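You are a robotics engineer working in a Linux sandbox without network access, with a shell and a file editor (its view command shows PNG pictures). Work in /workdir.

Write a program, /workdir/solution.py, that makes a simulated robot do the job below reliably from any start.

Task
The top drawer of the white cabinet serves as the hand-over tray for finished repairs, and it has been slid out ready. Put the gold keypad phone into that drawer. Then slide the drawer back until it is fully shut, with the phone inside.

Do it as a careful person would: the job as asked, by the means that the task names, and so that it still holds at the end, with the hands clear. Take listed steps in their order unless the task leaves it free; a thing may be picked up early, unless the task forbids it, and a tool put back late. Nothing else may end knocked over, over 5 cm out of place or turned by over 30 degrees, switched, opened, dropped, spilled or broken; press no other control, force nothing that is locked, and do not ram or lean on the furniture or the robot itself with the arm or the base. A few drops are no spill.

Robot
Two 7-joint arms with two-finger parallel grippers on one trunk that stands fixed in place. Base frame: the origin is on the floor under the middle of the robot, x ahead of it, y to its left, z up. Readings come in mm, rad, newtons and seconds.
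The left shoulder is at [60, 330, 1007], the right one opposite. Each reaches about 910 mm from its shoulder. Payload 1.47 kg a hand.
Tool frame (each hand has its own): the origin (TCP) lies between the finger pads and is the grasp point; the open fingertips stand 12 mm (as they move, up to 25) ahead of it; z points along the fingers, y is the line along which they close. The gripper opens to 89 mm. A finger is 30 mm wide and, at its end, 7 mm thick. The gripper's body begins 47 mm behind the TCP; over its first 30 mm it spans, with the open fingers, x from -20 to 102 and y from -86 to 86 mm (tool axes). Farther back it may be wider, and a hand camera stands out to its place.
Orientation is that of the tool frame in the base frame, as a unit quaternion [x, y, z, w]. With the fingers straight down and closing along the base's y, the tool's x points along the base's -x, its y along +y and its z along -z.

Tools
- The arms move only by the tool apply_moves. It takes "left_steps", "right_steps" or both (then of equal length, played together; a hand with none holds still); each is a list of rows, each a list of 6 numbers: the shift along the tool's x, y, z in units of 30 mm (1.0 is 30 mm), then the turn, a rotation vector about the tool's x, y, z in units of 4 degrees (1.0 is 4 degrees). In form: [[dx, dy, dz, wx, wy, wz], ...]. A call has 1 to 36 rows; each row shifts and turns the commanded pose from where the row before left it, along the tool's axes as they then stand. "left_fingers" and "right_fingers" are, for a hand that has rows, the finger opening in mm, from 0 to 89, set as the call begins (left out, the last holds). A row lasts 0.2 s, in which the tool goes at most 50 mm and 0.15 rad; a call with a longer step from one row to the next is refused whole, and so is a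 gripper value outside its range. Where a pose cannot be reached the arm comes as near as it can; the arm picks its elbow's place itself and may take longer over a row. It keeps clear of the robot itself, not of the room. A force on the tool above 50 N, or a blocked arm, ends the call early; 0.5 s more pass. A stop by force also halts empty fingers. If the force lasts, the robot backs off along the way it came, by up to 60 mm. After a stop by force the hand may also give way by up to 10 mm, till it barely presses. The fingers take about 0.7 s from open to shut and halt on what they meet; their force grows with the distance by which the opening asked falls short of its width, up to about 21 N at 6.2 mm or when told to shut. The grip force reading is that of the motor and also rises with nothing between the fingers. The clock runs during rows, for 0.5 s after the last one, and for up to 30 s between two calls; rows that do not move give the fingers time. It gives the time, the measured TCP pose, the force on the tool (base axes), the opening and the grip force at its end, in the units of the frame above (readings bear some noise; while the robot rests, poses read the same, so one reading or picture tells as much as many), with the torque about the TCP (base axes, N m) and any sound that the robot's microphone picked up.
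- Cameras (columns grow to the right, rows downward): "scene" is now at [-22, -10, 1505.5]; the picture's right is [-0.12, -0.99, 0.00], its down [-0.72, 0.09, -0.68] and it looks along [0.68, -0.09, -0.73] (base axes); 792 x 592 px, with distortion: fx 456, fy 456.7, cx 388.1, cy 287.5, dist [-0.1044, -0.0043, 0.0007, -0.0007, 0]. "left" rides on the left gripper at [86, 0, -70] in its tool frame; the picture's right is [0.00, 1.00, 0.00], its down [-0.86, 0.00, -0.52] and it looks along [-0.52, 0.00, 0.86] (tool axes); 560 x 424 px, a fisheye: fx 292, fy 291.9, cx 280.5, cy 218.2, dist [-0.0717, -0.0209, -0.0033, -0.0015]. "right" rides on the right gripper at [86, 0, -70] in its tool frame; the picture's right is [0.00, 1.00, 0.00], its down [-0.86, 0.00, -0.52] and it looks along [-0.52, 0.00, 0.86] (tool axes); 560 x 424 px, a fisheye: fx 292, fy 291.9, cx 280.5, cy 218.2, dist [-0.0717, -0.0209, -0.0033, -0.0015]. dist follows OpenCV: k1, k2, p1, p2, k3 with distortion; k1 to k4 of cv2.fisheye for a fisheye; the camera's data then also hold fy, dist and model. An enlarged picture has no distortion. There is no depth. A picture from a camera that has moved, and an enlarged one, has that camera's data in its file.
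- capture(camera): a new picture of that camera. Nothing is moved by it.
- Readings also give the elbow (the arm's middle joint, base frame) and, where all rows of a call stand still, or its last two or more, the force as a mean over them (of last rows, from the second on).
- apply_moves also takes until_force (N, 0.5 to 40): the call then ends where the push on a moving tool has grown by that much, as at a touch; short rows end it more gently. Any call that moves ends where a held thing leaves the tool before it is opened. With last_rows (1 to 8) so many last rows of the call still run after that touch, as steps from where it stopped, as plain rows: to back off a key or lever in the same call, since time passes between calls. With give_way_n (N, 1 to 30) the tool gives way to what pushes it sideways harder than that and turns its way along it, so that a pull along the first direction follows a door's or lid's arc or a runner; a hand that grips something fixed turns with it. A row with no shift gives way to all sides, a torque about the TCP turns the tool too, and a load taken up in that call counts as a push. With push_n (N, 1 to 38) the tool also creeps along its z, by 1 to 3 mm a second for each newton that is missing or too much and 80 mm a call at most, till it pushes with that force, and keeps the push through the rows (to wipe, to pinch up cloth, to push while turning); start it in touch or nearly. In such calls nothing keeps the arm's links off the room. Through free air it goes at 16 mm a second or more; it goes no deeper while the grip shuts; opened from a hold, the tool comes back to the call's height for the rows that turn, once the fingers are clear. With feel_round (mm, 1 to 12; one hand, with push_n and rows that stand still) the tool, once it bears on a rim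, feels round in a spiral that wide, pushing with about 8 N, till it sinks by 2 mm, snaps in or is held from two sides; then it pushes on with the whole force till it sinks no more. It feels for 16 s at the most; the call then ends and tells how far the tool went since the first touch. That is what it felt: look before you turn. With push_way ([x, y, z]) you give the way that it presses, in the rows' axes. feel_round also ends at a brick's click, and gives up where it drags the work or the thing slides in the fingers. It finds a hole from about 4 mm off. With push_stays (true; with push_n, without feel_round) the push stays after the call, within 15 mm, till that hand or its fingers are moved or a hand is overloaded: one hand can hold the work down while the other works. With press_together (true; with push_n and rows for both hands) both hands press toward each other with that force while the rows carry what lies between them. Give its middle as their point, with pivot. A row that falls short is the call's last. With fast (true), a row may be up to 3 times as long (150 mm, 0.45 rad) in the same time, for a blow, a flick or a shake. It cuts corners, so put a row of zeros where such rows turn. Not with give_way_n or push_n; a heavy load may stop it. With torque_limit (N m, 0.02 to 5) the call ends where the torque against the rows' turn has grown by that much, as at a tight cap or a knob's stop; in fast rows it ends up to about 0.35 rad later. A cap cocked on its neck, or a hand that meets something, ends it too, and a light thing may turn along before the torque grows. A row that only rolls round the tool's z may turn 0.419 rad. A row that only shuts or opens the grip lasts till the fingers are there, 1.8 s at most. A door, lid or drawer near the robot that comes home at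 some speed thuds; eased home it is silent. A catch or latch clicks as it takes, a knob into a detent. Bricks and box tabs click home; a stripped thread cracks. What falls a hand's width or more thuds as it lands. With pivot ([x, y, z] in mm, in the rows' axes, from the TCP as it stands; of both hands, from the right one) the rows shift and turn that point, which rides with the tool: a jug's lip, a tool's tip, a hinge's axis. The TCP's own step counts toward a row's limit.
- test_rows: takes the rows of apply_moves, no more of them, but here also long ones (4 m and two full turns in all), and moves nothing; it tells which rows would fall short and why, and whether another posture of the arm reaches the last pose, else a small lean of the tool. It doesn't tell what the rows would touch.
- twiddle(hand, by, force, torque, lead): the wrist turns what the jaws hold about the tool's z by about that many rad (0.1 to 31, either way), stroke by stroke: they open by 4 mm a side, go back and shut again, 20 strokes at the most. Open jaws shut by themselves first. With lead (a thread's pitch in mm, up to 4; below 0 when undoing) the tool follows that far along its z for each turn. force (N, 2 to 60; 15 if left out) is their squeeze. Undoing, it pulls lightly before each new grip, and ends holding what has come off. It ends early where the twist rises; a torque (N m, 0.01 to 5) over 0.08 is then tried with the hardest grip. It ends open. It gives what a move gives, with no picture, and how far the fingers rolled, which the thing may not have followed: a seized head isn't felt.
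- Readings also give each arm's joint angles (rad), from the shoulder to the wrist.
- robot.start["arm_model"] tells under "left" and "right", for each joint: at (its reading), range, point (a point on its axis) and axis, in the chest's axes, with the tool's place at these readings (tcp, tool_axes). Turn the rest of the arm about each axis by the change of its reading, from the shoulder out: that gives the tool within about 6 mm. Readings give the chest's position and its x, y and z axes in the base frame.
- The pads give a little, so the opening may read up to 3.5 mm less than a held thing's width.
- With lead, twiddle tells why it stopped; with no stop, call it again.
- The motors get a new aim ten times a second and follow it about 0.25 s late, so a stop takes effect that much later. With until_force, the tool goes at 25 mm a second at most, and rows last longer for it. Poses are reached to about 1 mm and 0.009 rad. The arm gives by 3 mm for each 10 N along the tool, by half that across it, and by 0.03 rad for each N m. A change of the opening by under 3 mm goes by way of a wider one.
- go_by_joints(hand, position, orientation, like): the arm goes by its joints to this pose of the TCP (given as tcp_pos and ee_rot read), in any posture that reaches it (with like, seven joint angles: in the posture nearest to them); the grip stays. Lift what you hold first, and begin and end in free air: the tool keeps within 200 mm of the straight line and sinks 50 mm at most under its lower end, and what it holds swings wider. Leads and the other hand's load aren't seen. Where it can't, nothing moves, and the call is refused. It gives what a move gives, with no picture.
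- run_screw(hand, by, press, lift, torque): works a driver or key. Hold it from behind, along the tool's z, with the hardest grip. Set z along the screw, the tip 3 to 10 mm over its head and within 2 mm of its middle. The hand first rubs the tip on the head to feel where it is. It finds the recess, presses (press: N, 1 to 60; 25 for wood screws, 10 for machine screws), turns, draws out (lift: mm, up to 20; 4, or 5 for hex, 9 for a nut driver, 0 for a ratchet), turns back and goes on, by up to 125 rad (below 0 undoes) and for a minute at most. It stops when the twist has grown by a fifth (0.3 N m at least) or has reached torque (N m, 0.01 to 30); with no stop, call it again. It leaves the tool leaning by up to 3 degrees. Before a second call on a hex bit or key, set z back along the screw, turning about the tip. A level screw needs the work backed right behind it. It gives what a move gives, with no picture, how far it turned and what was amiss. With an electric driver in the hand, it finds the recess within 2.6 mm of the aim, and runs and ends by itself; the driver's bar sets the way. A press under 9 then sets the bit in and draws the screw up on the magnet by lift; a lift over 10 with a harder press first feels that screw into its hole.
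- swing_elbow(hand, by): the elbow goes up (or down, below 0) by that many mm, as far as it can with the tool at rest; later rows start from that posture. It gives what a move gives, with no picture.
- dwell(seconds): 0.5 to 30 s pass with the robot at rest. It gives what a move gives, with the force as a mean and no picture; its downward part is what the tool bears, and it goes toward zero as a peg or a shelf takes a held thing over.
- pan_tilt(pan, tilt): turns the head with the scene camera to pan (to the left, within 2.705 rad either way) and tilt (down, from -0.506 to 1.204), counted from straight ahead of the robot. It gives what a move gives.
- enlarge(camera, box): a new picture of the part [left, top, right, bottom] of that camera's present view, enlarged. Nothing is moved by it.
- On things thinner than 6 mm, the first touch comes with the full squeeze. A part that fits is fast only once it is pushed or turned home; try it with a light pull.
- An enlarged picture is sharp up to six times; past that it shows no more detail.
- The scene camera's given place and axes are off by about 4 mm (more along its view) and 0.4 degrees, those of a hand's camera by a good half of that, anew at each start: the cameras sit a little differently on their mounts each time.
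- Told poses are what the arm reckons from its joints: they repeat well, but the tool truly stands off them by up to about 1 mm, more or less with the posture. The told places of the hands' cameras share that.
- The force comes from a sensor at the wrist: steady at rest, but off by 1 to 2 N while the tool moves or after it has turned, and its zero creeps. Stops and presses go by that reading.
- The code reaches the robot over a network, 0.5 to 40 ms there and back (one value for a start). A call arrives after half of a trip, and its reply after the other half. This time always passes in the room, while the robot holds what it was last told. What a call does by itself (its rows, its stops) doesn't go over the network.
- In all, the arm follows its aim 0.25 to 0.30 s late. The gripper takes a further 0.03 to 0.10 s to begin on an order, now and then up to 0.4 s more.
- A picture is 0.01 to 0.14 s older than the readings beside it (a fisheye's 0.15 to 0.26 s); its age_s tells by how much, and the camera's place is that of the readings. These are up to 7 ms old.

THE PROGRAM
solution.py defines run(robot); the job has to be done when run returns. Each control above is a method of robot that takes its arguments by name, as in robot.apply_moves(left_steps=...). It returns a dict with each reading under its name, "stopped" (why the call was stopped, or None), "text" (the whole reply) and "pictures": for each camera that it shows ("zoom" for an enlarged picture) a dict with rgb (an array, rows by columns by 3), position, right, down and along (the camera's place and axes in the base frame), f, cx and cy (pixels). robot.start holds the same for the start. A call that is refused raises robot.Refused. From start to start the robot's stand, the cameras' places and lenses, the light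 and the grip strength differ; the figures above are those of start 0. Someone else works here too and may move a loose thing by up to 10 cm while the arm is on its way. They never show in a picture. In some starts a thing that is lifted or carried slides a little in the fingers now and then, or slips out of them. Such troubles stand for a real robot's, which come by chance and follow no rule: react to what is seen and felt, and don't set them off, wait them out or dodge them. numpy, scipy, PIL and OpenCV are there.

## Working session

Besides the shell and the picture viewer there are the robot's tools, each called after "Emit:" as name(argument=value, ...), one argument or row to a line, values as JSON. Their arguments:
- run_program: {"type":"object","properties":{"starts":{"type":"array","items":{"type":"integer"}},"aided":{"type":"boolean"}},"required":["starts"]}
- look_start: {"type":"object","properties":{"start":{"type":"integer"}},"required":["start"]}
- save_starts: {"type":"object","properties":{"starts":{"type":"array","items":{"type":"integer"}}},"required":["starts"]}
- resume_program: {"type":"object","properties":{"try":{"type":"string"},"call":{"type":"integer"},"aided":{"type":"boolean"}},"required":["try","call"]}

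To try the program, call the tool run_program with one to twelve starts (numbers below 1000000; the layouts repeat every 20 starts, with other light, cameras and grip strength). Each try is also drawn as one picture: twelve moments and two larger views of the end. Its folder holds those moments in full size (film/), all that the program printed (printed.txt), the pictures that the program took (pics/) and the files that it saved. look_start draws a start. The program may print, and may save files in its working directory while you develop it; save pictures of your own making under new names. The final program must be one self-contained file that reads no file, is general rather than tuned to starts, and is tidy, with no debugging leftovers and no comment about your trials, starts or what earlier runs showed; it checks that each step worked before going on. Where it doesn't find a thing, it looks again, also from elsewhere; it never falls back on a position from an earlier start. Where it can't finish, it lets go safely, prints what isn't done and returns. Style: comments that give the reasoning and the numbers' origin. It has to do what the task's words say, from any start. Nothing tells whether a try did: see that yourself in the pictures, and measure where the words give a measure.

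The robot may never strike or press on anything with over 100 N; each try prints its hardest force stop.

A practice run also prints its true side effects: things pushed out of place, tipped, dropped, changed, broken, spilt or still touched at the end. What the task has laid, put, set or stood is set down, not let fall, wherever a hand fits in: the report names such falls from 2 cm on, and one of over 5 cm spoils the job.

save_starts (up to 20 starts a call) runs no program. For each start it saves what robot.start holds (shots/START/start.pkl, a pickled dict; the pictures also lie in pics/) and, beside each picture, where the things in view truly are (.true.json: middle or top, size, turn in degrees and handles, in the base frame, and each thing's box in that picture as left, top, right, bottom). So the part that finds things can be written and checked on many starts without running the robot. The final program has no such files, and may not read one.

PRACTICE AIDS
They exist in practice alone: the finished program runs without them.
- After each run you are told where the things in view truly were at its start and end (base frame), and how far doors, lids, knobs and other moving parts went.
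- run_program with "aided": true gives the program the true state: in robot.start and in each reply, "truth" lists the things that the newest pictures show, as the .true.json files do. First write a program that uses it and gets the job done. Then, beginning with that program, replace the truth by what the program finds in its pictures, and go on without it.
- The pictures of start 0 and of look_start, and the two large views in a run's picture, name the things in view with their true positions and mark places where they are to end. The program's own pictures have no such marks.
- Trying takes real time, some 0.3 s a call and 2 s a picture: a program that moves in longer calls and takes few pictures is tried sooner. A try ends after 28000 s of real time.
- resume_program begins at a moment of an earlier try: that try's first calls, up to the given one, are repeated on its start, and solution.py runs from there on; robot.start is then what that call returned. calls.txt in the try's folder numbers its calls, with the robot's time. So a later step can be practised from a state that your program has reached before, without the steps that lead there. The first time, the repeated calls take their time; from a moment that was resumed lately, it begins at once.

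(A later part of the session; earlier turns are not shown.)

Emit:
run_program(
  starts=[0,13,9],
)

```text
start 0: the program ran to its end; ended at 43 s after 41 calls; force stops 0; side effects: none; picture: runs/006_start0/film.png
truly, at the start (base frame, mm): gold keypad phone middle [788.0, 10.0, 876.0], turned -90.0 degrees; top spares cabinet drawer inside top [736.0, 40.0, 728.0], turned -90.0 degrees; top spares cabinet drawer middle [672.0, 40.0, 744.0], slid to 200.0 (shut 0.0, open 445.0); parcel scale tare button middle [714.0, 175.0, 889.0], slid to -0.0 (shut 0.0, open 2.0); nylon pry stick middle [576.0, 160.0, 731.0], turned -82.0 degrees; insulating tape middle [600.0, -120.0, 738.0], turned -90.0 degrees; marker pen middle [650.0, 160.0, 737.0], turned -85.0 degrees; yellow dead cell tub middle [760.0, -175.0, 900.0], turned -90.0 degrees; parcel scale middle [800.0, 230.0, 879.0], turned -90.0 degrees
truly, at the end (base frame, mm): gold keypad phone middle [788.0, 10.0, 876.0], turned -90.0 degrees; top spares cabinet drawer inside top [736.0, 40.0, 728.0], turned -90.0 degrees; top spares cabinet drawer middle [672.0, 40.0, 744.0], slid to 200.0 (shut 0.0, open 445.0); phone nine key middle [748.0, -5.0, 882.0], slid to -0.0 (shut 0.0, open 1.0); phone hash key middle [739.0, -5.0, 882.0], slid to -0.0 (shut 0.0, open 1.0); phone six key middle [757.0, -5.0, 882.0], slid to -0.0 (shut 0.0, open 1.0); phone eight key middle [748.0, 10.0, 882.0], slid to -0.0 (shut 0.0, open 1.0); phone three key middle [766.0, -5.0, 882.0], slid to -0.0 (shut 0.0, open 1.0); phone zero key middle [739.0, 10.0, 882.0], slid to -0.0 (shut 0.0, open 1.0); phone five key middle [757.0, 10.0, 882.0], slid to -0.0 (shut 0.0, open 1.0); phone two key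 middle [767.0, 10.0, 882.0], slid to -0.0 (shut 0.0, open 1.0); phone end key middle [779.0, -5.0, 882.0], slid to -0.0 (shut 0.0, open 1.0); phone seven key middle [748.0, 24.0, 882.0], slid to -0.0 (shut 0.0, open 1.0); phone star key middle [739.0, 24.0, 882.0], slid to -0.0 (shut 0.0, open 1.0); phone four key middle [757.0, 24.0, 882.0], slid to -0.0 (shut 0.0, open 1.0); phone ok key middle [779.0, 10.0, 882.0], slid to -0.0 (shut 0.0, open 1.0)
truly, parts that move: top spares cabinet drawer slides from 0 (shut) to 445 (open) mm: 200 at the start, 200 to 200 on the way, 200 at the end; parcel scale tare button slides from 0 (shut) to 2 (open) mm: -0 at the start, -0 to -0 on the way, -0 at the end; phone star key slides from 0 (shut) to 1 (open) mm: -0 at the start, -0 to -0 on the way, -0 at the end; phone zero key slides from 0 (shut) to 1 (open) mm: -0 at the start, -0 to -0 on the way, -0 at the end; phone hash key slides from 0 (shut) to 1 (open) mm: -0 at the start, -0 to -0 on the way, -0 at the end; phone seven key slides from 0 (shut) to 1 (open) mm: -0 at the start, -0 to -0 on the way, -0 at the end; phone eight key slides from 0 (shut) to 1 (open) mm: -0 at the start, -0 to -0 on the way, -0 at the end; phone nine key slides from 0 (shut) to 1 (open) mm: -0 at the start, -0 to -0 on the way, -0 at the end
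Not done: the phone is not in the drawer, and the drawer is not shut (no open drawer was found under the worktop).

start 13: the program ran to its end; ended at 114 s after 115 calls; force stops 0; side effects: none; picture: runs/006_start13/film.png
truly, at the start (base frame, mm): gold keypad phone middle [738.0, -40.0, 876.0], turned -90.0 degrees; top spares cabinet drawer inside top [686.0, -10.0, 728.0], turned -90.0 degrees; top spares cabinet drawer middle [622.0, -10.0, 744.0], slid to 200.0 (shut 0.0, open 445.0); parcel scale tare button middle [664.0, 125.0, 889.0], slid to -0.0 (shut 0.0, open 2.0); nylon pry stick middle [526.0, 110.0, 731.0], turned -82.0 degrees; parcel scale middle [750.0, 180.0, 879.0], turned -90.0 degrees; marker pen middle [600.0, 110.0, 737.0], turned -85.0 degrees; yellow dead cell tub middle [710.0, -225.0, 900.0], turned -90.0 degrees; insulating tape middle [550.0, -170.0, 738.0], turned -90.0 degrees
truly, at the end (base frame, mm): gold keypad phone middle [738.0, -40.0, 876.0], turned -90.0 degrees; top spares cabinet drawer inside top [686.0, -10.0, 728.0], turned -90.0 degrees; top spares cabinet drawer middle [622.0, -10.0, 744.0], slid to 200.0 (shut 0.0, open 445.0); phone zero key middle [689.0, -40.0, 882.0], slid to -0.0 (shut 0.0, open 1.0); phone hash key middle [689.0, -55.0, 882.0], slid to -0.0 (shut 0.0, open 1.0); phone star key middle [689.0, -26.0, 882.0], slid to -0.0 (shut 0.0, open 1.0); phone eight key middle [698.0, -40.0, 882.0], slid to -0.0 (shut 0.0, open 1.0); phone nine key middle [698.0, -55.0, 882.0], slid to -0.0 (shut 0.0, open 1.0); phone seven key middle [698.0, -26.0, 882.0], slid to -0.0 (shut 0.0, open 1.0); phone five key middle [707.0, -40.0, 882.0], slid to -0.0 (shut 0.0,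 open 1.0); phone six key middle [707.0, -55.0, 882.0], slid to -0.0 (shut 0.0, open 1.0); phone four key middle [707.0, -26.0, 882.0], slid to -0.0 (shut 0.0, open 1.0); phone two key middle [716.0, -40.0, 882.0], slid to -0.0 (shut 0.0, open 1.0); phone three key middle [716.0, -55.0, 882.0], slid to -0.0 (shut 0.0, open 1.0); phone one key middle [716.0, -26.0, 882.0], slid to -0.0 (shut 0.0, open 1.0); phone ok key middle [729.0, -40.0, 882.0], slid to -0.0 (shut 0.0, open 1.0)
truly, parts that move: top spares cabinet drawer slides from 0 (shut) to 445 (open) mm: 200 at the start, 200 to 200 on the way, 200 at the end; parcel scale tare button slides from 0 (shut) to 2 (open) mm: -0 at the start, -0 to -0 on the way, -0 at the end; phone zero key slides from 0 (shut) to 1 (open) mm: -0 at the start, -0 to -0 on the way, -0 at the end; phone star key slides from 0 (shut) to 1 (open) mm: -0 at the start, -0 to -0 on the way, -0 at the end; phone hash key slides from 0 (shut) to 1 (open) mm: -0 at the start, -0 to -0 on the way, -0 at the end; phone eight key slides from 0 (shut) to 1 (open) mm: -0 at the start, -0 to -0 on the way, -0 at the end; phone seven key slides from 0 (shut) to 1 (open) mm: -0 at the start, -0 to -0 on the way, -0 at the end; phone nine key slides from 0 (shut) to 1 (open) mm: -0 at the start, -0 to -0 on the way, -0 at the end
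Looking for the phone again: the phone is no longer where it was seen.
Looking for the phone again: the phone is no longer where it was seen.
Looking for the phone again: the phone is no longer where it was seen.
Looking for the phone again: the phone is no longer where it was seen.
Looking for the phone again: the phone is no longer where it was seen.
Looking for the phone again: the phone is no longer where it was seen.
Looking for the phone again: the phone is no longer where it was seen.
Looking for the phone again: the phone is no longer where it was seen.
Not done: the phone is not in the drawer, and the drawer is not shut (the phone could not be brought into the drawer).

start 9: the program ran to its end; ended at 44 s after 41 calls; force stops 0; side effects: none; picture: runs/006_start9/film.png
truly, at the start (base frame, mm): gold keypad phone middle [788.0, 10.0, 876.0], turned -90.0 degrees; top spares cabinet drawer inside top [736.0, 40.0, 728.0], turned -90.0 degrees; top spares cabinet drawer middle [672.0, 40.0, 744.0], slid to 200.0 (shut 0.0, open 445.0); parcel scale tare button middle [714.0, 175.0, 889.0], slid to -0.0 (shut 0.0, open 2.0); nylon pry stick middle [576.0, 160.0, 731.0], turned -82.0 degrees; marker pen middle [650.0, 160.0, 737.0], turned -85.0 degrees; parcel scale middle [800.0, 230.0, 879.0], turned -90.0 degrees; phone end key middle [779.0, -5.0, 882.0], slid to -0.0 (shut 0.0, open 1.0)
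truly, at the end (base frame, mm): gold keypad phone middle [788.0, 10.0, 876.0], turned -90.0 degrees; top spares cabinet drawer inside top [736.0, 40.0, 728.0], turned -90.0 degrees; top spares cabinet drawer middle [672.0, 40.0, 744.0], slid to 200.0 (shut 0.0, open 445.0); phone hash key middle [739.0, -5.0, 882.0], slid to -0.0 (shut 0.0, open 1.0); phone nine key middle [748.0, -5.0, 882.0], slid to -0.0 (shut 0.0, open 1.0); phone six key middle [757.0, -5.0, 882.0], slid to -0.0 (shut 0.0, open 1.0); phone zero key middle [739.0, 10.0, 882.0], slid to -0.0 (shut 0.0, open 1.0); phone eight key middle [748.0, 10.0, 882.0], slid to -0.0 (shut 0.0, open 1.0); phone three key middle [766.0, -5.0, 882.0], slid to -0.0 (shut 0.0, open 1.0); phone five key middle [757.0, 10.0, 882.0], slid to -0.0 (shut 0.0, open 1.0); phone two key middle [767.0, 10.0, 882.0], slid to -0.0 (shut 0.0, open 1.0); phone end key middle [779.0, -5.0, 882.0], slid to -0.0 (shut 0.0, open 1.0); phone star key middle [739.0, 24.0, 882.0], slid to -0.0 (shut 0.0, open 1.0); phone seven key middle [748.0, 24.0, 882.0], slid to -0.0 (shut 0.0, open 1.0); phone four key middle [757.0, 24.0, 882.0], slid to -0.0 (shut 0.0, open 1.0); phone ok key middle [779.0, 10.0, 882.0], slid to -0.0 (shut 0.0, open 1.0)
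truly, parts that move: top spares cabinet drawer slides from 0 (shut) to 445 (open) mm: 200 at the start, 200 to 200 on the way, 200 at the end; parcel scale tare button slides from 0 (shut) to 2 (open) mm: -0 at the start, -0 to -0 on the way, -0 at the end; phone end key slides from 0 (shut) to 1 (open) mm: -0 at the start, -0 to -0 on the way, -0 at the end; phone zero key slides from 0 (shut) to 1 (open) mm: -0 at the start, -0 to -0 on the way, -0 at the end; phone hash key slides from 0 (shut) to 1 (open) mm: -0 at the start, -0 to -0 on the way, -0 at the end; phone star key slides from 0 (shut) to 1 (open) mm: -0 at the start, -0 to -0 on the way, -0 at the end; phone eight key slides from 0 (shut) to 1 (open) mm: -0 at the start, -0 to -0 on the way, -0 at the end; phone nine key slides from 0 (shut) to 1 (open) mm: -0 at the start, -0 to -0 on the way, -0 at the end
Not done: the phone is not in the drawer, and the drawer is not shut (no open drawer was found under the worktop).
```

```bash
cd /workdir && ls && cat build.sh && wc -l src/* && cat src/p1_head.py
```

```text
__pycache__
build.sh
my
pics
runs
shots
solution.py
src
start0
#!/bin/sh
cd /workdir; cat src/p1_head.py src/p2_vision.py src/p3_plan.py src/p4_job.py > my/vis.py; cp my/vis.py solution.py
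for f in "$@"; do cat src/$f.py >> solution.py; done; python3 -m py_compile solution.py
   25 src/dbg.py
  127 src/p1_head.py
  451 src/p2_vision.py
  179 src/p3_plan.py
  438 src/p4_job.py
 1220 total
"""Put the gold keypad phone into the open top drawer, then shut the drawer.

The scene camera finds the phone roughly.  A hand camera then passes over the
drawer and the worktop and measures both by triangulation.  The phone is gripped
by its long sides, so that no key is pressed, lowered slantwise through the
narrow opening and set down by touch.  Last, the shut fingers ease the drawer home.

Lengths are in mm, angles in degrees, forces in N and places in the base frame.
"""

import itertools
from dataclasses import dataclass

import cv2
import numpy as np
from scipy import ndimage
from scipy.spatial.transform import Rotation

# Sizes of the phone and of the cabinet's parts, as measured on them.  Where any
# of them is, and how high, is always taken from pictures and from touch.
PHONE_LENGTH, PHONE_WIDTH, PHONE_THICK = 113.0, 48.0, 12.0
PANEL_THICK = 18.0       # the drawer's front panel
WALL_THICK = 12.0        # the box's own front wall, right behind the panel ...
WALL_DROP = 25.0         # ... whose top is this far under the panel's top
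FLOOR_DROP = 99.0        # from the panel's top down to the drawer's floor
SIDE_INSET = 42.0        # from an end of the panel to the inside of the side wall
WORKTOP_THICK = 40.0
OVERHANG = 30.0          # of the worktop, over the face of a shut drawer
NEIGHBOUR_HEIGHT = 65.0  # the tallest thing that stands near the phone is a 60 mm tub

RELEASE_GAP = 55.0       # frees the phone by 3.5 mm a side; the knuckles spread with it
CARRY_LIFT = 16.0        # clear of the worktop even if the phone tips a little in the fingers
VIEW_HEIGHT = 260.0      # of a hand camera over the worktop: the whole drawer is in view
TOUCH_FORCE = 4.0        # twice the wrist sensor's error in motion

CAMERA_IN_TOOL = np.array([86.0, 0.0, -70.0])
UP = np.array([0.0, 0.0, 1.0])


class Trouble(Exception):
    """A step did not work."""


class PhoneNotFound(Trouble):
    """No view shows the phone, so another try would not help."""


# ---------------------------------------------------------------- geometry

def sind(angle):
    return np.sin(np.radians(angle))


def cosd(angle):
    return np.cos(np.radians(angle))


def level_axes(yaw):
    """Rows: the level direction of that yaw, and the one to its left."""
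    return np.array([[cosd(yaw), sind(yaw)], [-sind(yaw), cosd(yaw)]])


def at_height(xy, z):
    xy = np.asarray(xy, float)
    return np.concatenate([xy, np.full(xy.shape[:-1] + (1,), z)], axis=-1)


def attitude(yaw, tilt):
    """Tool axes with the fingers tilted from straight down toward yaw.

    They close along a level line, and the camera rides on top, where no tilt
    can bring it down on the worktop.
    """
    x = np.array([cosd(tilt) * cosd(yaw), cosd(tilt) * sind(yaw), sind(tilt)])
    z = np.array([sind(tilt) * cosd(yaw), sind(tilt) * sind(yaw), -cosd(tilt)])
    return np.column_stack([x, np.cross(z, x), z])


def tip_ahead(gap):
    """From the TCP to the fingertips: they swing on 55 mm links, 12 open and 25 shut."""
    return np.sqrt(55.0 ** 2 - (gap / 2 - 9.0) ** 2) - 30.0


def tip_corner(gap, tilt):
    """How far ahead of and under the TCP the low corner of a 30 mm wide fingertip is."""
    ahead = tip_ahead(gap)
    return ahead * sind(tilt) - 15 * cosd(tilt), ahead * cosd(tilt) + 15 * sind(tilt)


def box(xs, ys, zs):
    return np.array(list(itertools.product(xs, ys, zs)), float)


def wireframe(corners, step=4.0):
    """Points along the lines between all corners of a convex part."""
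    return np.vstack([np.linspace(a, b, int(np.linalg.norm(a - b) / step) + 2)
                      for a, b in itertools.combinations(corners, 2)])


def gripper_parts(gap):
    """Body, fingers and finger links in the tool frame, measured on their silhouettes."""
    parts = [np.vstack([box((-20, 29), (-50, 50), [-48]), box((-37, 37), (-22, 22), [-150]),
                        box((-22, 22), (-44, 44), [-150])])]
    half, tip = gap / 2, tip_ahead(gap)
    knuckle = (np.interp(gap, (0, 46, 58, 89), (52, 72, 77, 86)),
               np.interp(gap, (0, 46, 58, 89), (-40, -50, -55, -72)))
    for side in (-1, 1):
        parts.append(box((-15, 15), (side * half, side * (half + 7)), (tip, tip - 40)))
        parts.append(box((-9, 9), (side * half, side * (half + 14)), (tip - 9, tip - 40)))
        parts.append(np.array([(x, side * y, z) for x in (-7, 7)
                               for y, z in ((half + 14, tip - 40), knuckle, (50, -80), (20, -48))]))
    return parts


def hand_outline(gap):
    """Points all over the hand, with what is mounted on it, in the tool frame."""
    camera = np.array([(x, y, z) for x, z in ((75, -79), (95, -67), (107, -87), (87, -98))
                       for y in (-12, 12)])
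    boom = np.array([(38, 0, -123), (82, 0, -88)])
    back_box = box((-55, -31), (-19, 19), (-82, -118))
    plug = box((-10, 10), (37, 53), (-155, -185))
    wrist = [np.array([(40 * cosd(a), 40 * sind(a), z) for z in (-150, -280)])
             for a in range(0, 360, 20)]
    parts = gripper_parts(gap) + [camera, boom, back_box, plug] + wrist
    return np.vstack([wireframe(part) for part in parts])
```

```bash
cd /workdir && cat src/p2_vision.py
```

```text
# ---------------------------------------------------------------- pictures

def project(picture, points):
    """Pixel places of points, by OpenCV's lens models; far outside for points out of sight."""
    axes = np.array([picture["right"], picture["down"], picture["along"]], float)
    x, y, z = np.moveaxis((points - picture["position"]) @ axes.T, -1, 0)
    k = picture.get("dist")
    radius = np.hypot(x, y) + 1e-9
    angle = np.arctan2(radius, z)
    # Both lens polynomials fold back into the picture beyond the field of view.
    if picture.get("model") == "fisheye":
        hidden = angle > 1.35
        bent = angle * np.polyval([k[3], k[2], k[1], k[0], 1.0], angle ** 2)
        x, y = x / radius * bent, y / radius * bent
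    else:
        hidden = angle > 1.0
        x, y = x / np.maximum(z, 1.0), y / np.maximum(z, 1.0)
        if k is not None:
            r2 = x * x + y * y
            gain = np.polyval([k[4], k[1], k[0], 1.0], r2)
            x, y = (x * gain + 2 * k[2] * x * y + k[3] * (r2 + 2 * x * x),
                    y * gain + 2 * k[3] * x * y + k[2] * (r2 + 2 * y * y))
    pixels = np.stack([x * picture["f"] + picture["cx"],
                       y * picture.get("fy", picture["f"]) + picture["cy"]], axis=-1)
    pixels[hidden] = -1e4
    return pixels.astype(np.float32)


def usable_pixels(picture, parts):
    """Mask of a hand camera's pixels that show the room, not the black rim or these parts."""
    mask = np.zeros(picture["rgb"].shape[:2], np.uint8)
    cv2.circle(mask, (round(picture["cx"]), round(picture["cy"])),
               round(0.475 * mask.shape[1]), 1, -1)
    for part in parts:
        pixels = project(picture, wireframe(part))
        pixels = pixels[pixels[:, 0] > -1e3]
        if len(pixels) > 2:
            cv2.fillConvexPoly(mask, cv2.convexHull(pixels.astype(np.int32)), 0)
    # The camera's play on its mount shifts the nearby fingers by about 10 pixels.
    return cv2.erode(mask, np.ones((21, 21), np.uint8))


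class Grid:
    """A level raster of 1 mm cells: rows go along yaw (u), columns to its left (v)."""

    def __init__(self, origin, yaw, u_range, v_range):
        self.origin, self.axes = np.asarray(origin, float)[:2], level_axes(yaw)
        self.u, self.v = np.arange(*u_range, 1.0), np.arange(*v_range, 1.0)
        self.xy = self.origin + np.stack(np.meshgrid(self.u, self.v, indexing="ij"), -1) @ self.axes

    def view(self, picture, z):
        """The picture as laid on this raster at height z, and which cells it shows."""
        pixels = project(picture, at_height(self.xy, z))
        usable = picture.get("usable", np.ones(picture["rgb"].shape[:2], np.uint8))
        rgb = cv2.remap(picture["rgb"].astype(np.float32), pixels, None, cv2.INTER_LINEAR)
        return rgb, cv2.remap(usable, pixels, None, cv2.INTER_NEAREST) > 0

    def sample(self, field, xy, outside=np.nan):
        cells = (xy - self.origin) @ self.axes.T - (self.u[0], self.v[0])
        return ndimage.map_coordinates(field, np.moveaxis(cells, -1, 0), order=1, cval=outside)


def square(centre, half):
    return Grid(centre, 0.0, (-half, half), (-half, half))


def blur(image, sigma):
    return cv2.GaussianBlur(np.asarray(image, np.float32), (0, 0), sigma)


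def opened(mask, size):
    disc = cv2.getStructuringElement(cv2.MORPH_ELLIPSE, (size, size))
    return cv2.morphologyEx(mask.astype(np.uint8), cv2.MORPH_OPEN, disc) > 0


def tints(rgb, seen):
    """log(R/G), log(G/B) and brightness, each relative to the background.

    The worktop and the drawer are grey or white and fill most of every view, so
    the median of the brighter half takes out the light's and the camera's cast.
    """
    logs = np.log(rgb + 4.0)
    red, yellow, grey = logs[..., 0] - logs[..., 1], logs[..., 1] - logs[..., 2], rgb.mean(-1)
    ground = seen & (grey >= np.median(grey[seen]))
    return (red - np.median(red[ground]), yellow - np.median(yellow[ground]),
            grey / max(np.median(grey[ground]), 1.0))


def is_gold(red, yellow, light):
    """The phone's shell is near (0.18, 0.28); yellow plastic has far less blue than that."""
    return ((red > 0.08) & (red < 0.36) & (yellow > 0.12) & (yellow < 0.55)
            & (yellow > 0.7 * red) & (light > 0.2))


def rectangle_depth(xy, centre, yaw, length, width):
    """How far inside a rectangle these places lie; below 0 outside."""
    local = np.abs((xy - centre) @ level_axes(yaw).T)
    return np.minimum(length / 2 - local[..., 0], width / 2 - local[..., 1])


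def peak(values, places):
    """The place of the largest value, refined by a parabola through its neighbours."""
    i = int(np.clip(np.argmax(values), 1, len(values) - 2))
    a, b, c = values[i - 1:i + 2]
    shift = np.clip((a - c) / (2 * min(a - 2 * b + c, -1e-9)), -1, 1)
    return places[i] + shift * (places[1] - places[0])


# ---------------------------------------------------------------- the phone

@dataclass
class Phone:
    xy: np.ndarray
    yaw: float        # from the keypad toward the screen
    base: float       # height of what it lies on
    score: float = 0.0


def gold_spots(picture, base, centre, half):
    """Places of gold patches of about a keypad's size (48 by 60 mm), the largest first."""
    grid = square(centre, half)
    rgb, seen = grid.view(picture, base + PHONE_THICK)
    if seen.sum() < 5000:
        return []
    gold = opened(is_gold(*tints(blur(rgb, 1.5), seen)) & seen, 11)
    count, labels, stats, _ = cv2.connectedComponentsWithStats(gold.astype(np.uint8))
    areas = stats[:, cv2.CC_STAT_AREA]
    return [grid.xy[labels == i] for i in sorted(range(1, count), key=lambda i: -areas[i])
            if 900 < areas[i] < 10000]


def outline_step(grid, body, middle, outward, span):
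    """How far outward of a supposed edge the phone really ends, and how sharply."""
    offsets = np.arange(-9.0, 9.1, 0.5)
    along = np.linspace(-span / 2, span / 2, 21)[:, None] * (-outward[1], outward[0])
    strip = grid.sample(body, middle + along + offsets[:, None, None] * outward)
    falls = np.ma.masked_invalid(-np.gradient(strip, 0.5, axis=0))
    fall = ndimage.gaussian_filter1d(falls.mean(axis=1).filled(0.0), 1.5)
    return peak(fall, offsets), fall.max()


def fit_phone(picture, base, spot):
    """Fit the phone's outline round a gold patch; gives it with its apparent scale, or None."""
    grid = square(spot.mean(axis=0), 135)
    rgb, seen = grid.view(picture, base + PHONE_THICK)
    red, yellow, light = tints(blur(rgb, 0.7), seen)
    # The phone is gold or, round its screen, darker than any shadow on the worktop.
    body = np.maximum(np.clip((red + yellow - 0.12) / 0.22, 0, 1), np.clip((0.36 - light) / 0.12, 0, 1))
    body[~seen] = np.nan

    # The patch is the keypad or the whole back, so one of its four sides is an end.
    middle, sides, angle = cv2.minAreaRect(spot.astype(np.float32))
    guesses = []
    for quarter in range(4):
        yaw, width = angle + 90 * quarter, sides[1 - quarter % 2]
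        length = width * PHONE_LENGTH / PHONE_WIDTH
        centre = middle + level_axes(yaw)[0] * (length - sides[quarter % 2]) / 2
        guesses.append((centre, yaw, length, width))

    def contrast(rectangle):
        depth = rectangle_depth(grid.xy, *rectangle)
        inside, ring = seen & (depth > 1), seen & (depth < -2) & (depth > -9)
        if inside.sum() < 0.75 * (depth > 1).sum() or not ring.any():
            return -1.0
        return body[inside].mean() - body[ring].mean()

    centre, yaw, length, width = max(guesses, key=contrast)
    for _ in range(4):
        u, v = level_axes(yaw)
        ends = [outline_step(grid, body, centre + s * u * length / 2, s * u, 0.6 * width)
                for s in (1, -1)]
        flanks = [outline_step(grid, body, centre + s * v * width / 2 + e * u * length / 4,
                               s * v, 0.35 * length) for e in (1, -1) for s in (1, -1)]
        # Each edge ties shift, size and turn together.  One that is hidden, or lies
        # against something dark, has no weight, and the known proportions stand in.
        ties = [(s, 0, 0.5, 0, 0) for s in (1, -1)]
        ties += [(0, s, 0, 0.5, s * e * length / 4) for e in (1, -1) for s in (1, -1)]
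        moves, sharpness = np.array(ends + flanks).T
        weights = np.append(sharpness > 0.4 * np.median(sharpness), 0.05)
        ratio = PHONE_LENGTH / PHONE_WIDTH
        ties.append((0, 0, 1, -ratio, 0))
        moves = np.append(moves, ratio * width - length)
        change = np.linalg.lstsq(np.array(ties) * weights[:, None], moves * weights, rcond=None)[0]
        centre = centre + change[0] * u + change[1] * v
        length, width, yaw = length + change[2], width + change[3], yaw + np.degrees(change[4])
    score = contrast((centre, yaw, length, width))

    # Seen at a slant, the side that faces the camera adds to the outline.
    size, axes = np.array([length, width]), level_axes(yaw)
    toward = (picture["position"][:2] - centre) @ axes.T
    extra = np.maximum(np.abs(toward) - size / 2, 0) * PHONE_THICK / (picture["position"][2] - base)
    centre = centre - (np.sign(toward) * extra / 2) @ axes
    scales = (size - extra) / (PHONE_LENGTH, PHONE_WIDTH)
    if score < 0.55 or abs(scales[0] - scales[1]) > 0.13:
        return None
    return Phone(centre, yaw, base, score), (size - extra).sum() / (PHONE_LENGTH + PHONE_WIDTH)


def find_phone(picture, base, centre, half):
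    """The phone, lying on a surface of known height within half of centre, or None."""
    fits = [fit_phone(picture, base, spot) for spot in gold_spots(picture, base, centre, half)[:4]]
    phones = [phone for phone, scale in filter(None, fits) if abs(scale - 1) < 0.1]
    return max(phones, key=lambda phone: phone.score, default=None)


def find_phone_at_any_height(picture, guess):
    """The phone within the arms' reach, with its height told by how large it looks."""
    camera, phones = picture["position"], []
    for spot in gold_spots(picture, guess, (600.0, 0.0), 600):
        fit = fit_phone(picture, guess, spot)
        if fit and 0.65 < fit[1] < 1.4:
            top = camera + (at_height(fit[0].xy, guess + PHONE_THICK) - camera) / fit[1]
            phones.append(Phone(top[:2], fit[0].yaw, top[2] - PHONE_THICK, fit[0].score))
    return max(phones, key=lambda phone: phone.score, default=None)


# ---------------------------------------------------------------- the cabinet

@dataclass
class Cabinet:
    """Measures in the cabinet's own axes: u the way the drawer shuts, v to the left."""
    yaw: float
    top: float        # height of the worktop
    edge: float       # u of the worktop's front edge
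    face: float       # u of the outer face of the drawer's front panel
    rim: float        # height of that panel's top
    right: float      # v of the panel's ends
    left: float

    def place(self, u, v, z):
        return at_height(np.array([u, v]) @ level_axes(self.yaw), z)

    def local(self, points):
        return np.asarray(points)[..., :2] @ level_axes(self.yaw).T

    @property
    def floor(self):
        return self.rim - FLOOR_DROP


def speckle(grid, picture, z):
    """The fine pattern of a view, clipped so that a few strong edges do not outweigh it."""
    rgb, seen = grid.view(picture, z)
    grey = np.log(rgb.mean(-1) + 20.0)
    return np.clip(blur(grey, 1.0) - blur(grey, 4.0), -0.04, 0.04) * (blur(seen, 4.0) > 0.98)


def likeness(a, b):
    both = (a != 0) & (b != 0)
    return float(a[both] @ b[both] / (np.linalg.norm(a[both]) * np.linalg.norm(b[both]) + 1e-9))


def worktop_height(first, second, phone):
    """The height at which the stone's speckle round the phone agrees in two views, or None."""
    grid = square(phone.xy, 120)
    heights = np.arange(phone.base - 60, phone.base + 60, 2.0)
    agreement = np.array([likeness(speckle(grid, first, z), speckle(grid, second, z))
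                          for z in heights])
    return peak(agreement, heights) if agreement.max() > 0.3 else None


def camera_error(first, second, turn, top):
    """The level error of the camera's told place in the first of two views, or None.

    Between them the hand has turned about the vertical.  The error turns with the
    hand while the worktop stays, so the speckle seems to shift by their difference.
    """
    grid, margin = square(first["position"], 70), 12
    a, b = speckle(grid, first, top), speckle(grid, second, top)
    match = cv2.matchTemplate(b, a[margin:-margin, margin:-margin], cv2.TM_CCORR_NORMED)
    if match.max() < 0.3:
        return None
    row, column = np.unravel_index(np.argmax(match), match.shape)
    shifts = np.arange(-margin, margin + 1.0)
    shift = peak(match[:, column], shifts), peak(match[row], shifts)
    return np.linalg.solve(level_axes(turn).T - np.eye(2), shift)


def row_medians(values, seen):
    rows = np.ma.median(np.ma.masked_array(values, ~seen), axis=1).filled(np.nan)
    return np.where(seen.sum(axis=1) > 60, rows, np.nan)


def brightening(grid, picture, z):
    """Steps of brightness along u; only edges that run right across the raster count."""
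    rgb, seen = grid.view(picture, z)
    return np.nan_to_num(ndimage.gaussian_filter1d(row_medians(rgb.mean(-1), seen), 1.2, order=1))


def cabinet_yaw(picture, z):
    """The direction across which the cabinet's long level edges look sharpest."""
    def sharpness(yaw):
        return np.sum(brightening(Grid(picture["position"], yaw, (-150, 150), (-180, 180)),
                                  picture, z) ** 2)

    rough = max(np.arange(-30.0, 31.0, 2.0), key=sharpness)
    yaws = rough + np.arange(-2.0, 2.1, 0.5)
    return peak([sharpness(yaw) for yaw in yaws], yaws)


def worktop_edge(grid, picture, top):
    """u where the smooth drawer gives way to speckled stone, seen from over the stone."""
    rgb, seen = grid.view(picture, top)
    grey = blur(np.log(rgb.mean(-1) + 20.0), 0.8)
    rough = row_medians(np.abs(grey - np.roll(grey, 4, axis=1)), seen)
    rise = np.convolve(rough, np.repeat([1.0, -1.0], 20), "same") / 20
    behind_camera = grid.u < picture["position"][:2] @ grid.axes[0]
    rise = np.nan_to_num(rise) * behind_camera
    if rise.max() < 0.008:
        return None
    near = np.abs(grid.u - grid.u[np.argmax(rise)]) < 6
    return peak(np.abs(brightening(grid, picture, top)) * near, grid.u)


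def panel_edge(grid, pictures, top, edge):
    """(u, z) of the outer top edge of the front panel, triangulated, or None.

    From above, the panel's top is a bright strip with the dark room floor before it.
    """
    level = top - WORKTOP_THICK
    us, zs = np.meshgrid(np.arange(grid.u[0], edge - 60, 0.5), np.arange(top - 90, top - 15, 1.0))
    votes, views = np.zeros(us.shape), []
    for picture in pictures:
        steps = brightening(grid, picture, level)
        eye_u, eye_z = picture["position"][:2] @ grid.axes[0], picture["position"][2]
        outer, inner = (eye_u + (us + d - eye_u) * (eye_z - level) / (eye_z - zs)
                        for d in (0, PANEL_THICK))
        votes += np.sqrt(np.maximum(np.interp(outer, grid.u, steps), 0))
        votes += np.sqrt(np.maximum(np.interp(inner, grid.u, -steps), 0))
        views.append((steps, outer, eye_u, eye_z))
    ties, seen_at = [], []
    for steps, outer, eye_u, eye_z in views:
        steps = steps * (np.abs(grid.u - outer.flat[np.argmax(votes)]) < 4)
        if steps.max() > 6:
            u = peak(steps, grid.u)
            ties.append((1.0, (u - eye_u) / (eye_z - level)))
            seen_at.append(u)
    if len(ties) < 3:
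        return None
    found = np.linalg.lstsq(np.array(ties), np.array(seen_at), rcond=None)[0]
    if np.abs(np.array(ties) @ found - seen_at).max() > 2.0:
        return None
    return found[0], level + found[1]


def panel_ends(picture, yaw, face, rim):
    """v of the panel's right and left end: as far as its top outshines what lies before it."""
    eye_v = picture["position"][:2] @ level_axes(yaw)[1]
    grid = Grid((0, 0), yaw, (face - 10, face + 13.5), (eye_v - 500, eye_v + 500))
    rgb, seen = grid.view(picture, rim)
    grey = blur(rgb.mean(-1), 1.0)
    before, strip = grey[:6].min(axis=0), grey[-8:].mean(axis=0)
    middle = len(strip) // 2
    bright = (strip > 1.08 * before) & (strip > 0.6 * strip[middle]) & seen.all(axis=0)
    runs, _ = ndimage.label(ndimage.binary_closing(bright, np.ones(15)))
    run = grid.v[runs == runs[middle]]
    return (run[0], run[-1]) if runs[middle] and len(run) > 300 else None


def measure_cabinet(pictures, top):
    """The cabinet from a row of views that ends over the worktop, or None."""
    yaw = cabinet_yaw(pictures[-3], top - WORKTOP_THICK)
    eyes = np.array([picture["position"][:2] for picture in pictures]) @ level_axes(yaw).T
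    grid = Grid((0, 0), yaw, (eyes[0, 0] - 200, eyes[-1, 0] + 60), eyes[:, 1].mean() + (-220, 220))
    edge = worktop_edge(grid, pictures[-1], top)
    panel = edge and panel_edge(grid, pictures, top, edge)
    if not panel:
        return None
    # The outer face is hidden, and the strip stands out best, from just behind the panel.
    above = pictures[int(np.argmin(np.abs(eyes[:, 0] - panel[0] - 40)))]
    ends = panel_ends(above, yaw, *panel)
    return ends and Cabinet(yaw, top, edge, *panel, *ends)


def phone_on_worktop(picture, cabinet):
    phone = find_phone(picture, cabinet.top, picture["position"], 300)
    return phone if phone and cabinet.local(phone.xy)[0] > cabinet.edge - 5 else None


def phone_in_drawer(picture, cabinet):
    """Whether the phone's gold shows between the drawer's walls, however it may lie there."""
    eye_u, eye_z = cabinet.local(picture["position"])[0], picture["position"][2]
    centre = cabinet.place(cabinet.edge, (cabinet.left + cabinet.right) / 2, 0.0)
    for spot in gold_spots(picture, cabinet.floor, centre, 280):
        u, v = cabinet.local(spot.mean(axis=0))
        # The line of sight has to pass before the worktop's edge, or the gold lies on top.
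        passing = eye_u + (u - eye_u) * (eye_z - cabinet.top) / (eye_z - cabinet.floor - PHONE_THICK)
        if (u > cabinet.face + PANEL_THICK and passing < cabinet.edge
                and cabinet.right + SIDE_INSET < v < cabinet.left - SIDE_INSET):
            return True
    return False


class FreeSpace:
    """Distance to the nearest thing on a level surface; below 0 within a thing."""

    def __init__(self, grid, taken):
        self.grid = grid
        self.distance = ndimage.distance_transform_edt(~taken) - ndimage.distance_transform_edt(taken)
        if not taken.any():
            self.distance[:] = 1000.0

    def clearance(self, xy, outside):
        return self.grid.sample(self.distance, np.atleast_2d(xy), outside).min()


def drawer_space(pictures, cabinet):
    """Free floor in the drawer; a hidden cell counts as the nearest one that was seen."""
    # The raster keeps 10 mm off the walls, whose shading would pass for things.
    grid = Grid((0, 0), cabinet.yaw, (cabinet.face + PANEL_THICK + WALL_THICK + 10, cabinet.edge + 35),
                (cabinet.right + SIDE_INSET + 10, cabinet.left - SIDE_INSET - 10))
    known, taken = np.zeros((2,) + grid.xy.shape[:2], bool)
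    for picture in pictures:
        rgb, seen = grid.view(picture, cabinet.floor + 5)
        eye_u, eye_z = cabinet.local(picture["position"])[0], picture["position"][2]

        def sight_line(z):
            return (eye_u + (grid.u - eye_u) * (eye_z - z) / (eye_z - cabinet.floor - 5))[:, None]

        seen &= sight_line(cabinet.rim) > cabinet.face + PANEL_THICK + 6
        seen &= np.maximum(sight_line(cabinet.top),
                           sight_line(cabinet.top - WORKTOP_THICK)) < cabinet.edge - 6
        if seen.sum() < 3000:
            continue
        red, yellow, light = tints(blur(rgb, 1.2), seen)
        # Shadows are soft; even a white thing has edges that stand out from its surroundings.
        surroundings = blur(light * seen, 5.0) / np.maximum(blur(seen, 5.0), 1e-3)
        thing = (np.hypot(red, yellow) > 0.15) | (light < 0.35) | (light < 0.92 * surroundings)
        taken |= opened(thing & seen, 3)
        known |= seen
    if known.mean() < 0.4:
        raise Trouble("the drawer's floor could not be seen")
    nearest = ndimage.distance_transform_edt(~known, return_distances=False, return_indices=True)
    return FreeSpace(grid, taken[tuple(nearest)])


def worktop_space(picture, phone, cabinet):
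    """Free worktop round the phone: whatever is coloured or dark stands on it."""
    grid = square(phone.xy, 230)
    rgb, seen = grid.view(picture, cabinet.top)
    red, yellow, light = tints(blur(rgb, 1.5), seen)
    # On the worktop's level the phone's top looks shifted away from the camera.
    eye = picture["position"]
    on_top = eye[:2] + (grid.xy - eye[:2]) * (1 - PHONE_THICK / (eye[2] - cabinet.top))
    itself = np.maximum(*(rectangle_depth(xy, phone.xy, phone.yaw, PHONE_LENGTH, PHONE_WIDTH)
                          for xy in (grid.xy, on_top))) > -4
    thing = (np.hypot(red, yellow) > 0.25) | (light < 0.42)
    on_worktop = cabinet.local(grid.xy)[..., 0] > cabinet.edge + 5
    return FreeSpace(grid, opened(thing & seen & on_worktop & ~itself, 9))
```

```bash
cd /workdir && cat src/p3_plan.py src/dbg.py
```

```text
# ---------------------------------------------------------------- planning

def wrapped(angle):
    return (angle + 180.0) % 360.0 - 180.0


def within_reach(shoulder, pose):
    """Whether the wrist joint comes within the arm's 649 mm, with some bend to spare.

    By the arm's model it lies 247 mm behind the TCP and 76 mm off the tool's axis.
    """
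    tcp, axes = pose
    reach = tcp - 247.0 * axes[:, 2] - shoulder
    along = reach @ axes[:, 2]
    return np.hypot(along, np.sqrt(reach @ reach - along ** 2) - 76.0) < 638.0


def raised(pose, height):
    return pose[0] + height * UP, pose[1]


def between(start, end, share):
    turn = Rotation.from_matrix(start[1].T @ end[1]).as_rotvec()
    return (start[0] + share * (end[0] - start[0]),
            start[1] @ Rotation.from_rotvec(share * turn).as_matrix())


def camera_pose(position, yaw, tilt):
    """The pose that puts the hand's camera there; at a tilt of 31 it looks straight down."""
    axes = attitude(yaw, tilt)
    return position - axes @ CAMERA_IN_TOOL, axes


@dataclass
class Grip:
    """A way to hold the phone by its long sides."""
    turn: float       # the hand's yaw, counted from the phone's
    tilt: float
    back: float       # from the phone's middle toward its near end
    opening: float

    @property
    def carries(self):
        """Near enough to the middle to hold the phone level, and steep enough for the drawer."""
        return self.back <= 15 and self.tilt <= 50 and self.turn % 180 == 0

    def pose(self, phone, gap):
        """With the fingertips' low corners right on the surface beside the phone."""
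        ahead, under = tip_corner(PHONE_WIDTH, self.tilt)[0], tip_corner(gap, self.tilt)[1]
        lengthwise = level_axes(phone.yaw + 180 * round(self.turn / 180))[0]
        xy = phone.xy - self.back * lengthwise - ahead * level_axes(phone.yaw + self.turn)[0]
        return at_height(xy, phone.base + under), attitude(phone.yaw + self.turn, self.tilt)

    def phone_corners(self, play=0.0):
        """The held phone in the tool frame, made thicker by play above and below."""
        ahead, under = tip_corner(PHONE_WIDTH, self.tilt)
        corners = box((-PHONE_LENGTH / 2, PHONE_LENGTH / 2), (-PHONE_WIDTH / 2, PHONE_WIDTH / 2),
                      (-play, PHONE_THICK + play))
        return (corners + (ahead + self.back, 0, -under)) @ attitude(0, self.tilt)


def room_on_worktop(points, pose, space, top):
    """How far these points of the tool stay from the things that stand on the worktop."""
    placed = points @ pose[1].T + pose[0]
    return space.clearance(placed[placed[:, 2] < top + NEIGHBOUR_HEIGHT, :2], 1000.0)


def choose_grip(phone, shoulder, space):
    """The best grip in reach that keeps clear of the phone's neighbours, or None.

    A steep grip at the middle is best.  More tilt, a grip at the near end and a
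    hand set askew each give more reach, or keep the knuckles off a neighbour.
    """
    outward = np.degrees(np.arctan2(*(phone.xy - shoulder[:2])[::-1]))
    facing = 0 if abs(wrapped(phone.yaw - outward)) < 90 else 180
    askew = facing + 15 * np.sign(wrapped(outward - phone.yaw - facing))
    shapes = [(40, 0), (32, 0), (45, 0), (50, 0), (45, 12), (50, 12),
              (40, 44), (50, 44), (58, 44)]
    grips = [Grip(facing, tilt, back, opening) for tilt, back in shapes for opening in (68, 59)]
    grips += [Grip(askew, tilt, back, 74) for tilt, back in shapes]
    best, most_room = None, -np.inf
    for grip in grips:
        pose = grip.pose(phone, grip.opening)
        if within_reach(shoulder, pose) and within_reach(shoulder, raised(pose, 25)):
            room = room_on_worktop(hand_outline(grip.opening), pose, space, phone.base)
            if room > 4:
                return grip
            if room > most_room + 1:
                best, most_room = grip, room
    return best


def room_in_opening(section, cabinet):
    """Least distance of (u, z) points from the panel, the wall behind it and the worktop."""
    inner = cabinet.face + PANEL_THICK
    blocks = [(cabinet.face, inner, 0.0, cabinet.rim),
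              (inner, inner + WALL_THICK, 0.0, cabinet.rim - WALL_DROP),
              (cabinet.edge, np.inf, cabinet.top - WORKTOP_THICK, cabinet.top)]
    u, z, room = section[..., 0], section[..., 1], np.inf
    for u0, u1, z0, z1 in blocks:
        du, dz = np.maximum(u0 - u, u - u1), np.maximum(z0 - z, z - z1)
        distance = np.hypot(np.maximum(du, 0), np.maximum(dz, 0)) + np.minimum(np.maximum(du, dz), 0)
        room = np.minimum(room, distance.min(axis=-1))
    return room


def passage(points, yaw, tilt, cabinet):
    """The TCP's (u, z) from the floor up to carrying height, and the least room on the way."""
    section = np.unique(np.round(points @ attitude(yaw, tilt)[[0, 2]].T), axis=0)
    under = tip_corner(PHONE_WIDTH, tilt)[1]
    heights = np.linspace(cabinet.floor + 20, cabinet.top + CARRY_LIFT, 11) + under
    us = np.arange(cabinet.face + 50, cabinet.edge, 1.0)

    def room_at(z):
        return room_in_opening(section + at_height(us[:, None], z)[:, None], cabinet)

    path, least, u = [], np.inf, us.mean()
    for z in heights:
        # The lowest 20 mm are plumb, so that the opened fingers leave the phone where it is.
        room = room_at(z) if path else np.minimum(room_at(z), room_at(z - 20))
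        best = np.argmax(np.minimum(room, 16) - 0.01 * np.abs(us - u))
        u, least = us[best], min(least, room[best])
        path.append((u, z))
    return [(path[0][0], path[0][1] - 20)] + path, least


def way_into_drawer(grip, side, near_v, cabinet, space):
    """Poses from above the opening down to a free place on the drawer's floor.

    The hand is about as long, with its camera, and as wide, with its knuckles, as
    the opening is deep.  It fits on the diagonal, leaning toward its own shoulder.
    """
    points = np.vstack([hand_outline(RELEASE_GAP), wireframe(grip.phone_corners(play=6.0))])
    passages = {yaw: passage(points, yaw, grip.tilt, cabinet)
                for yaw in -side * np.arange(44.0, 61.0, 4.0)}
    yaw = max(passages, key=lambda yaw: passages[yaw][1])
    path, room = passages[yaw]
    if room < 2:
        raise Trouble("the hand does not fit through the drawer's opening")

    landed = points @ attitude(yaw, grip.tilt).T + (path[0][0], 0, path[0][1])
    footprint = landed[landed[:, 2] < cabinet.floor + 30, :2]
    sunk = landed[landed[:, 2] < cabinet.rim + 10, 1]
    vs = np.arange(cabinet.right + SIDE_INSET + 20 - sunk.min(),
                   cabinet.left - SIDE_INSET - 20 - sunk.max(), 2.0)
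    if not len(vs):
        raise Trouble("the hand does not fit between the drawer's sides")

    def merit(v):
        free = space.clearance((footprint + (0, v)) @ level_axes(cabinet.yaw), 1000.0)
        return min(free, 30.0) - 0.02 * abs(v - near_v)

    v, axes = max(vs, key=merit), attitude(cabinet.yaw + yaw, grip.tilt)
    return [(cabinet.place(u, v, z), axes) for u, z in reversed(path)]


def way_over_worktop(grip, start, end, space, cabinet):
    """The direct way if it is clear; else the phone is first drawn straight out, unturned."""
    points = np.vstack([hand_outline(PHONE_WIDTH), wireframe(grip.phone_corners())])
    outward = at_height(-level_axes(cabinet.yaw)[0], 0.0)
    run = max((end[0] - start[0]) @ outward, 0.0)

    def room(way):
        return min(room_on_worktop(points, between(a, b, share), space, cabinet.top)
                   for a, b in zip([start] + way, way) for share in np.linspace(0.1, 1, 10))

    ways = [[end]] + [[(start[0] + share * run * outward, start[1]), end] for share in (0.4, 0.7, 1)]
    return max(ways, key=lambda way: min(room(way), 6.0))


def open_place(phone, space, cabinet):
    """A place for the phone near the worktop's front, with room for the knuckles all round."""
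    v = cabinet.local(phone.xy)[1]
    places = [cabinet.place(cabinet.edge + 90, v + shift, 0.0)[:2] for shift in range(-110, 111, 5)]
    middle = (cabinet.left + cabinet.right) / 2
    return max(places, key=lambda xy: min(space.clearance(xy, 0.0), 120.0)
               - 0.1 * abs(cabinet.local(xy)[1] - middle))




# ---- practice-only logging
def _log(*a):
    with np.printoptions(precision=1, suppress=True, linewidth=250):
        open('log.txt', 'a').write(' '.join(map(str, a)).replace('np.float64','').replace('np.float32','') + '\n')
def _wrap(name):
    f = globals()[name]
    def g(*a, **k):
        r = f(*a, **k); _log(name, r); return r
    globals()[name] = g
for _n in ('find_phone', 'find_phone_at_any_height', 'worktop_height', 'camera_error', 'measure_cabinet', 'choose_grip', 'phone_in_drawer'):
    _wrap(_n)
_move = Arm.move
def _mv(self, way, **k):
    try:
        return _move(self, way, **k)
    finally:
        r = self.reply; n = self.name
        ph = [(x['centre'], x.get('yaw'), x.get('tilt')) for x in r.get('truth', []) if x['name'] == 'gold keypad phone']
        _log('mv', n[0], r['t'], way[-1][0], '->', r[n+'_tcp_pos'], k, (r['stopped'] or '')[:75], 'gap', r[n+'_finger_gap'], 'F', r[n+'_wrist_force'], 'el', r[n+'_elbow'], r.get('heard', ''), ph or '')
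Arm.move = _mv
_pass = passage
def passage(p, yaw, *a):
    r = _pass(p, yaw, *a); _log('passage', yaw, round(r[1], 1)); return r
```

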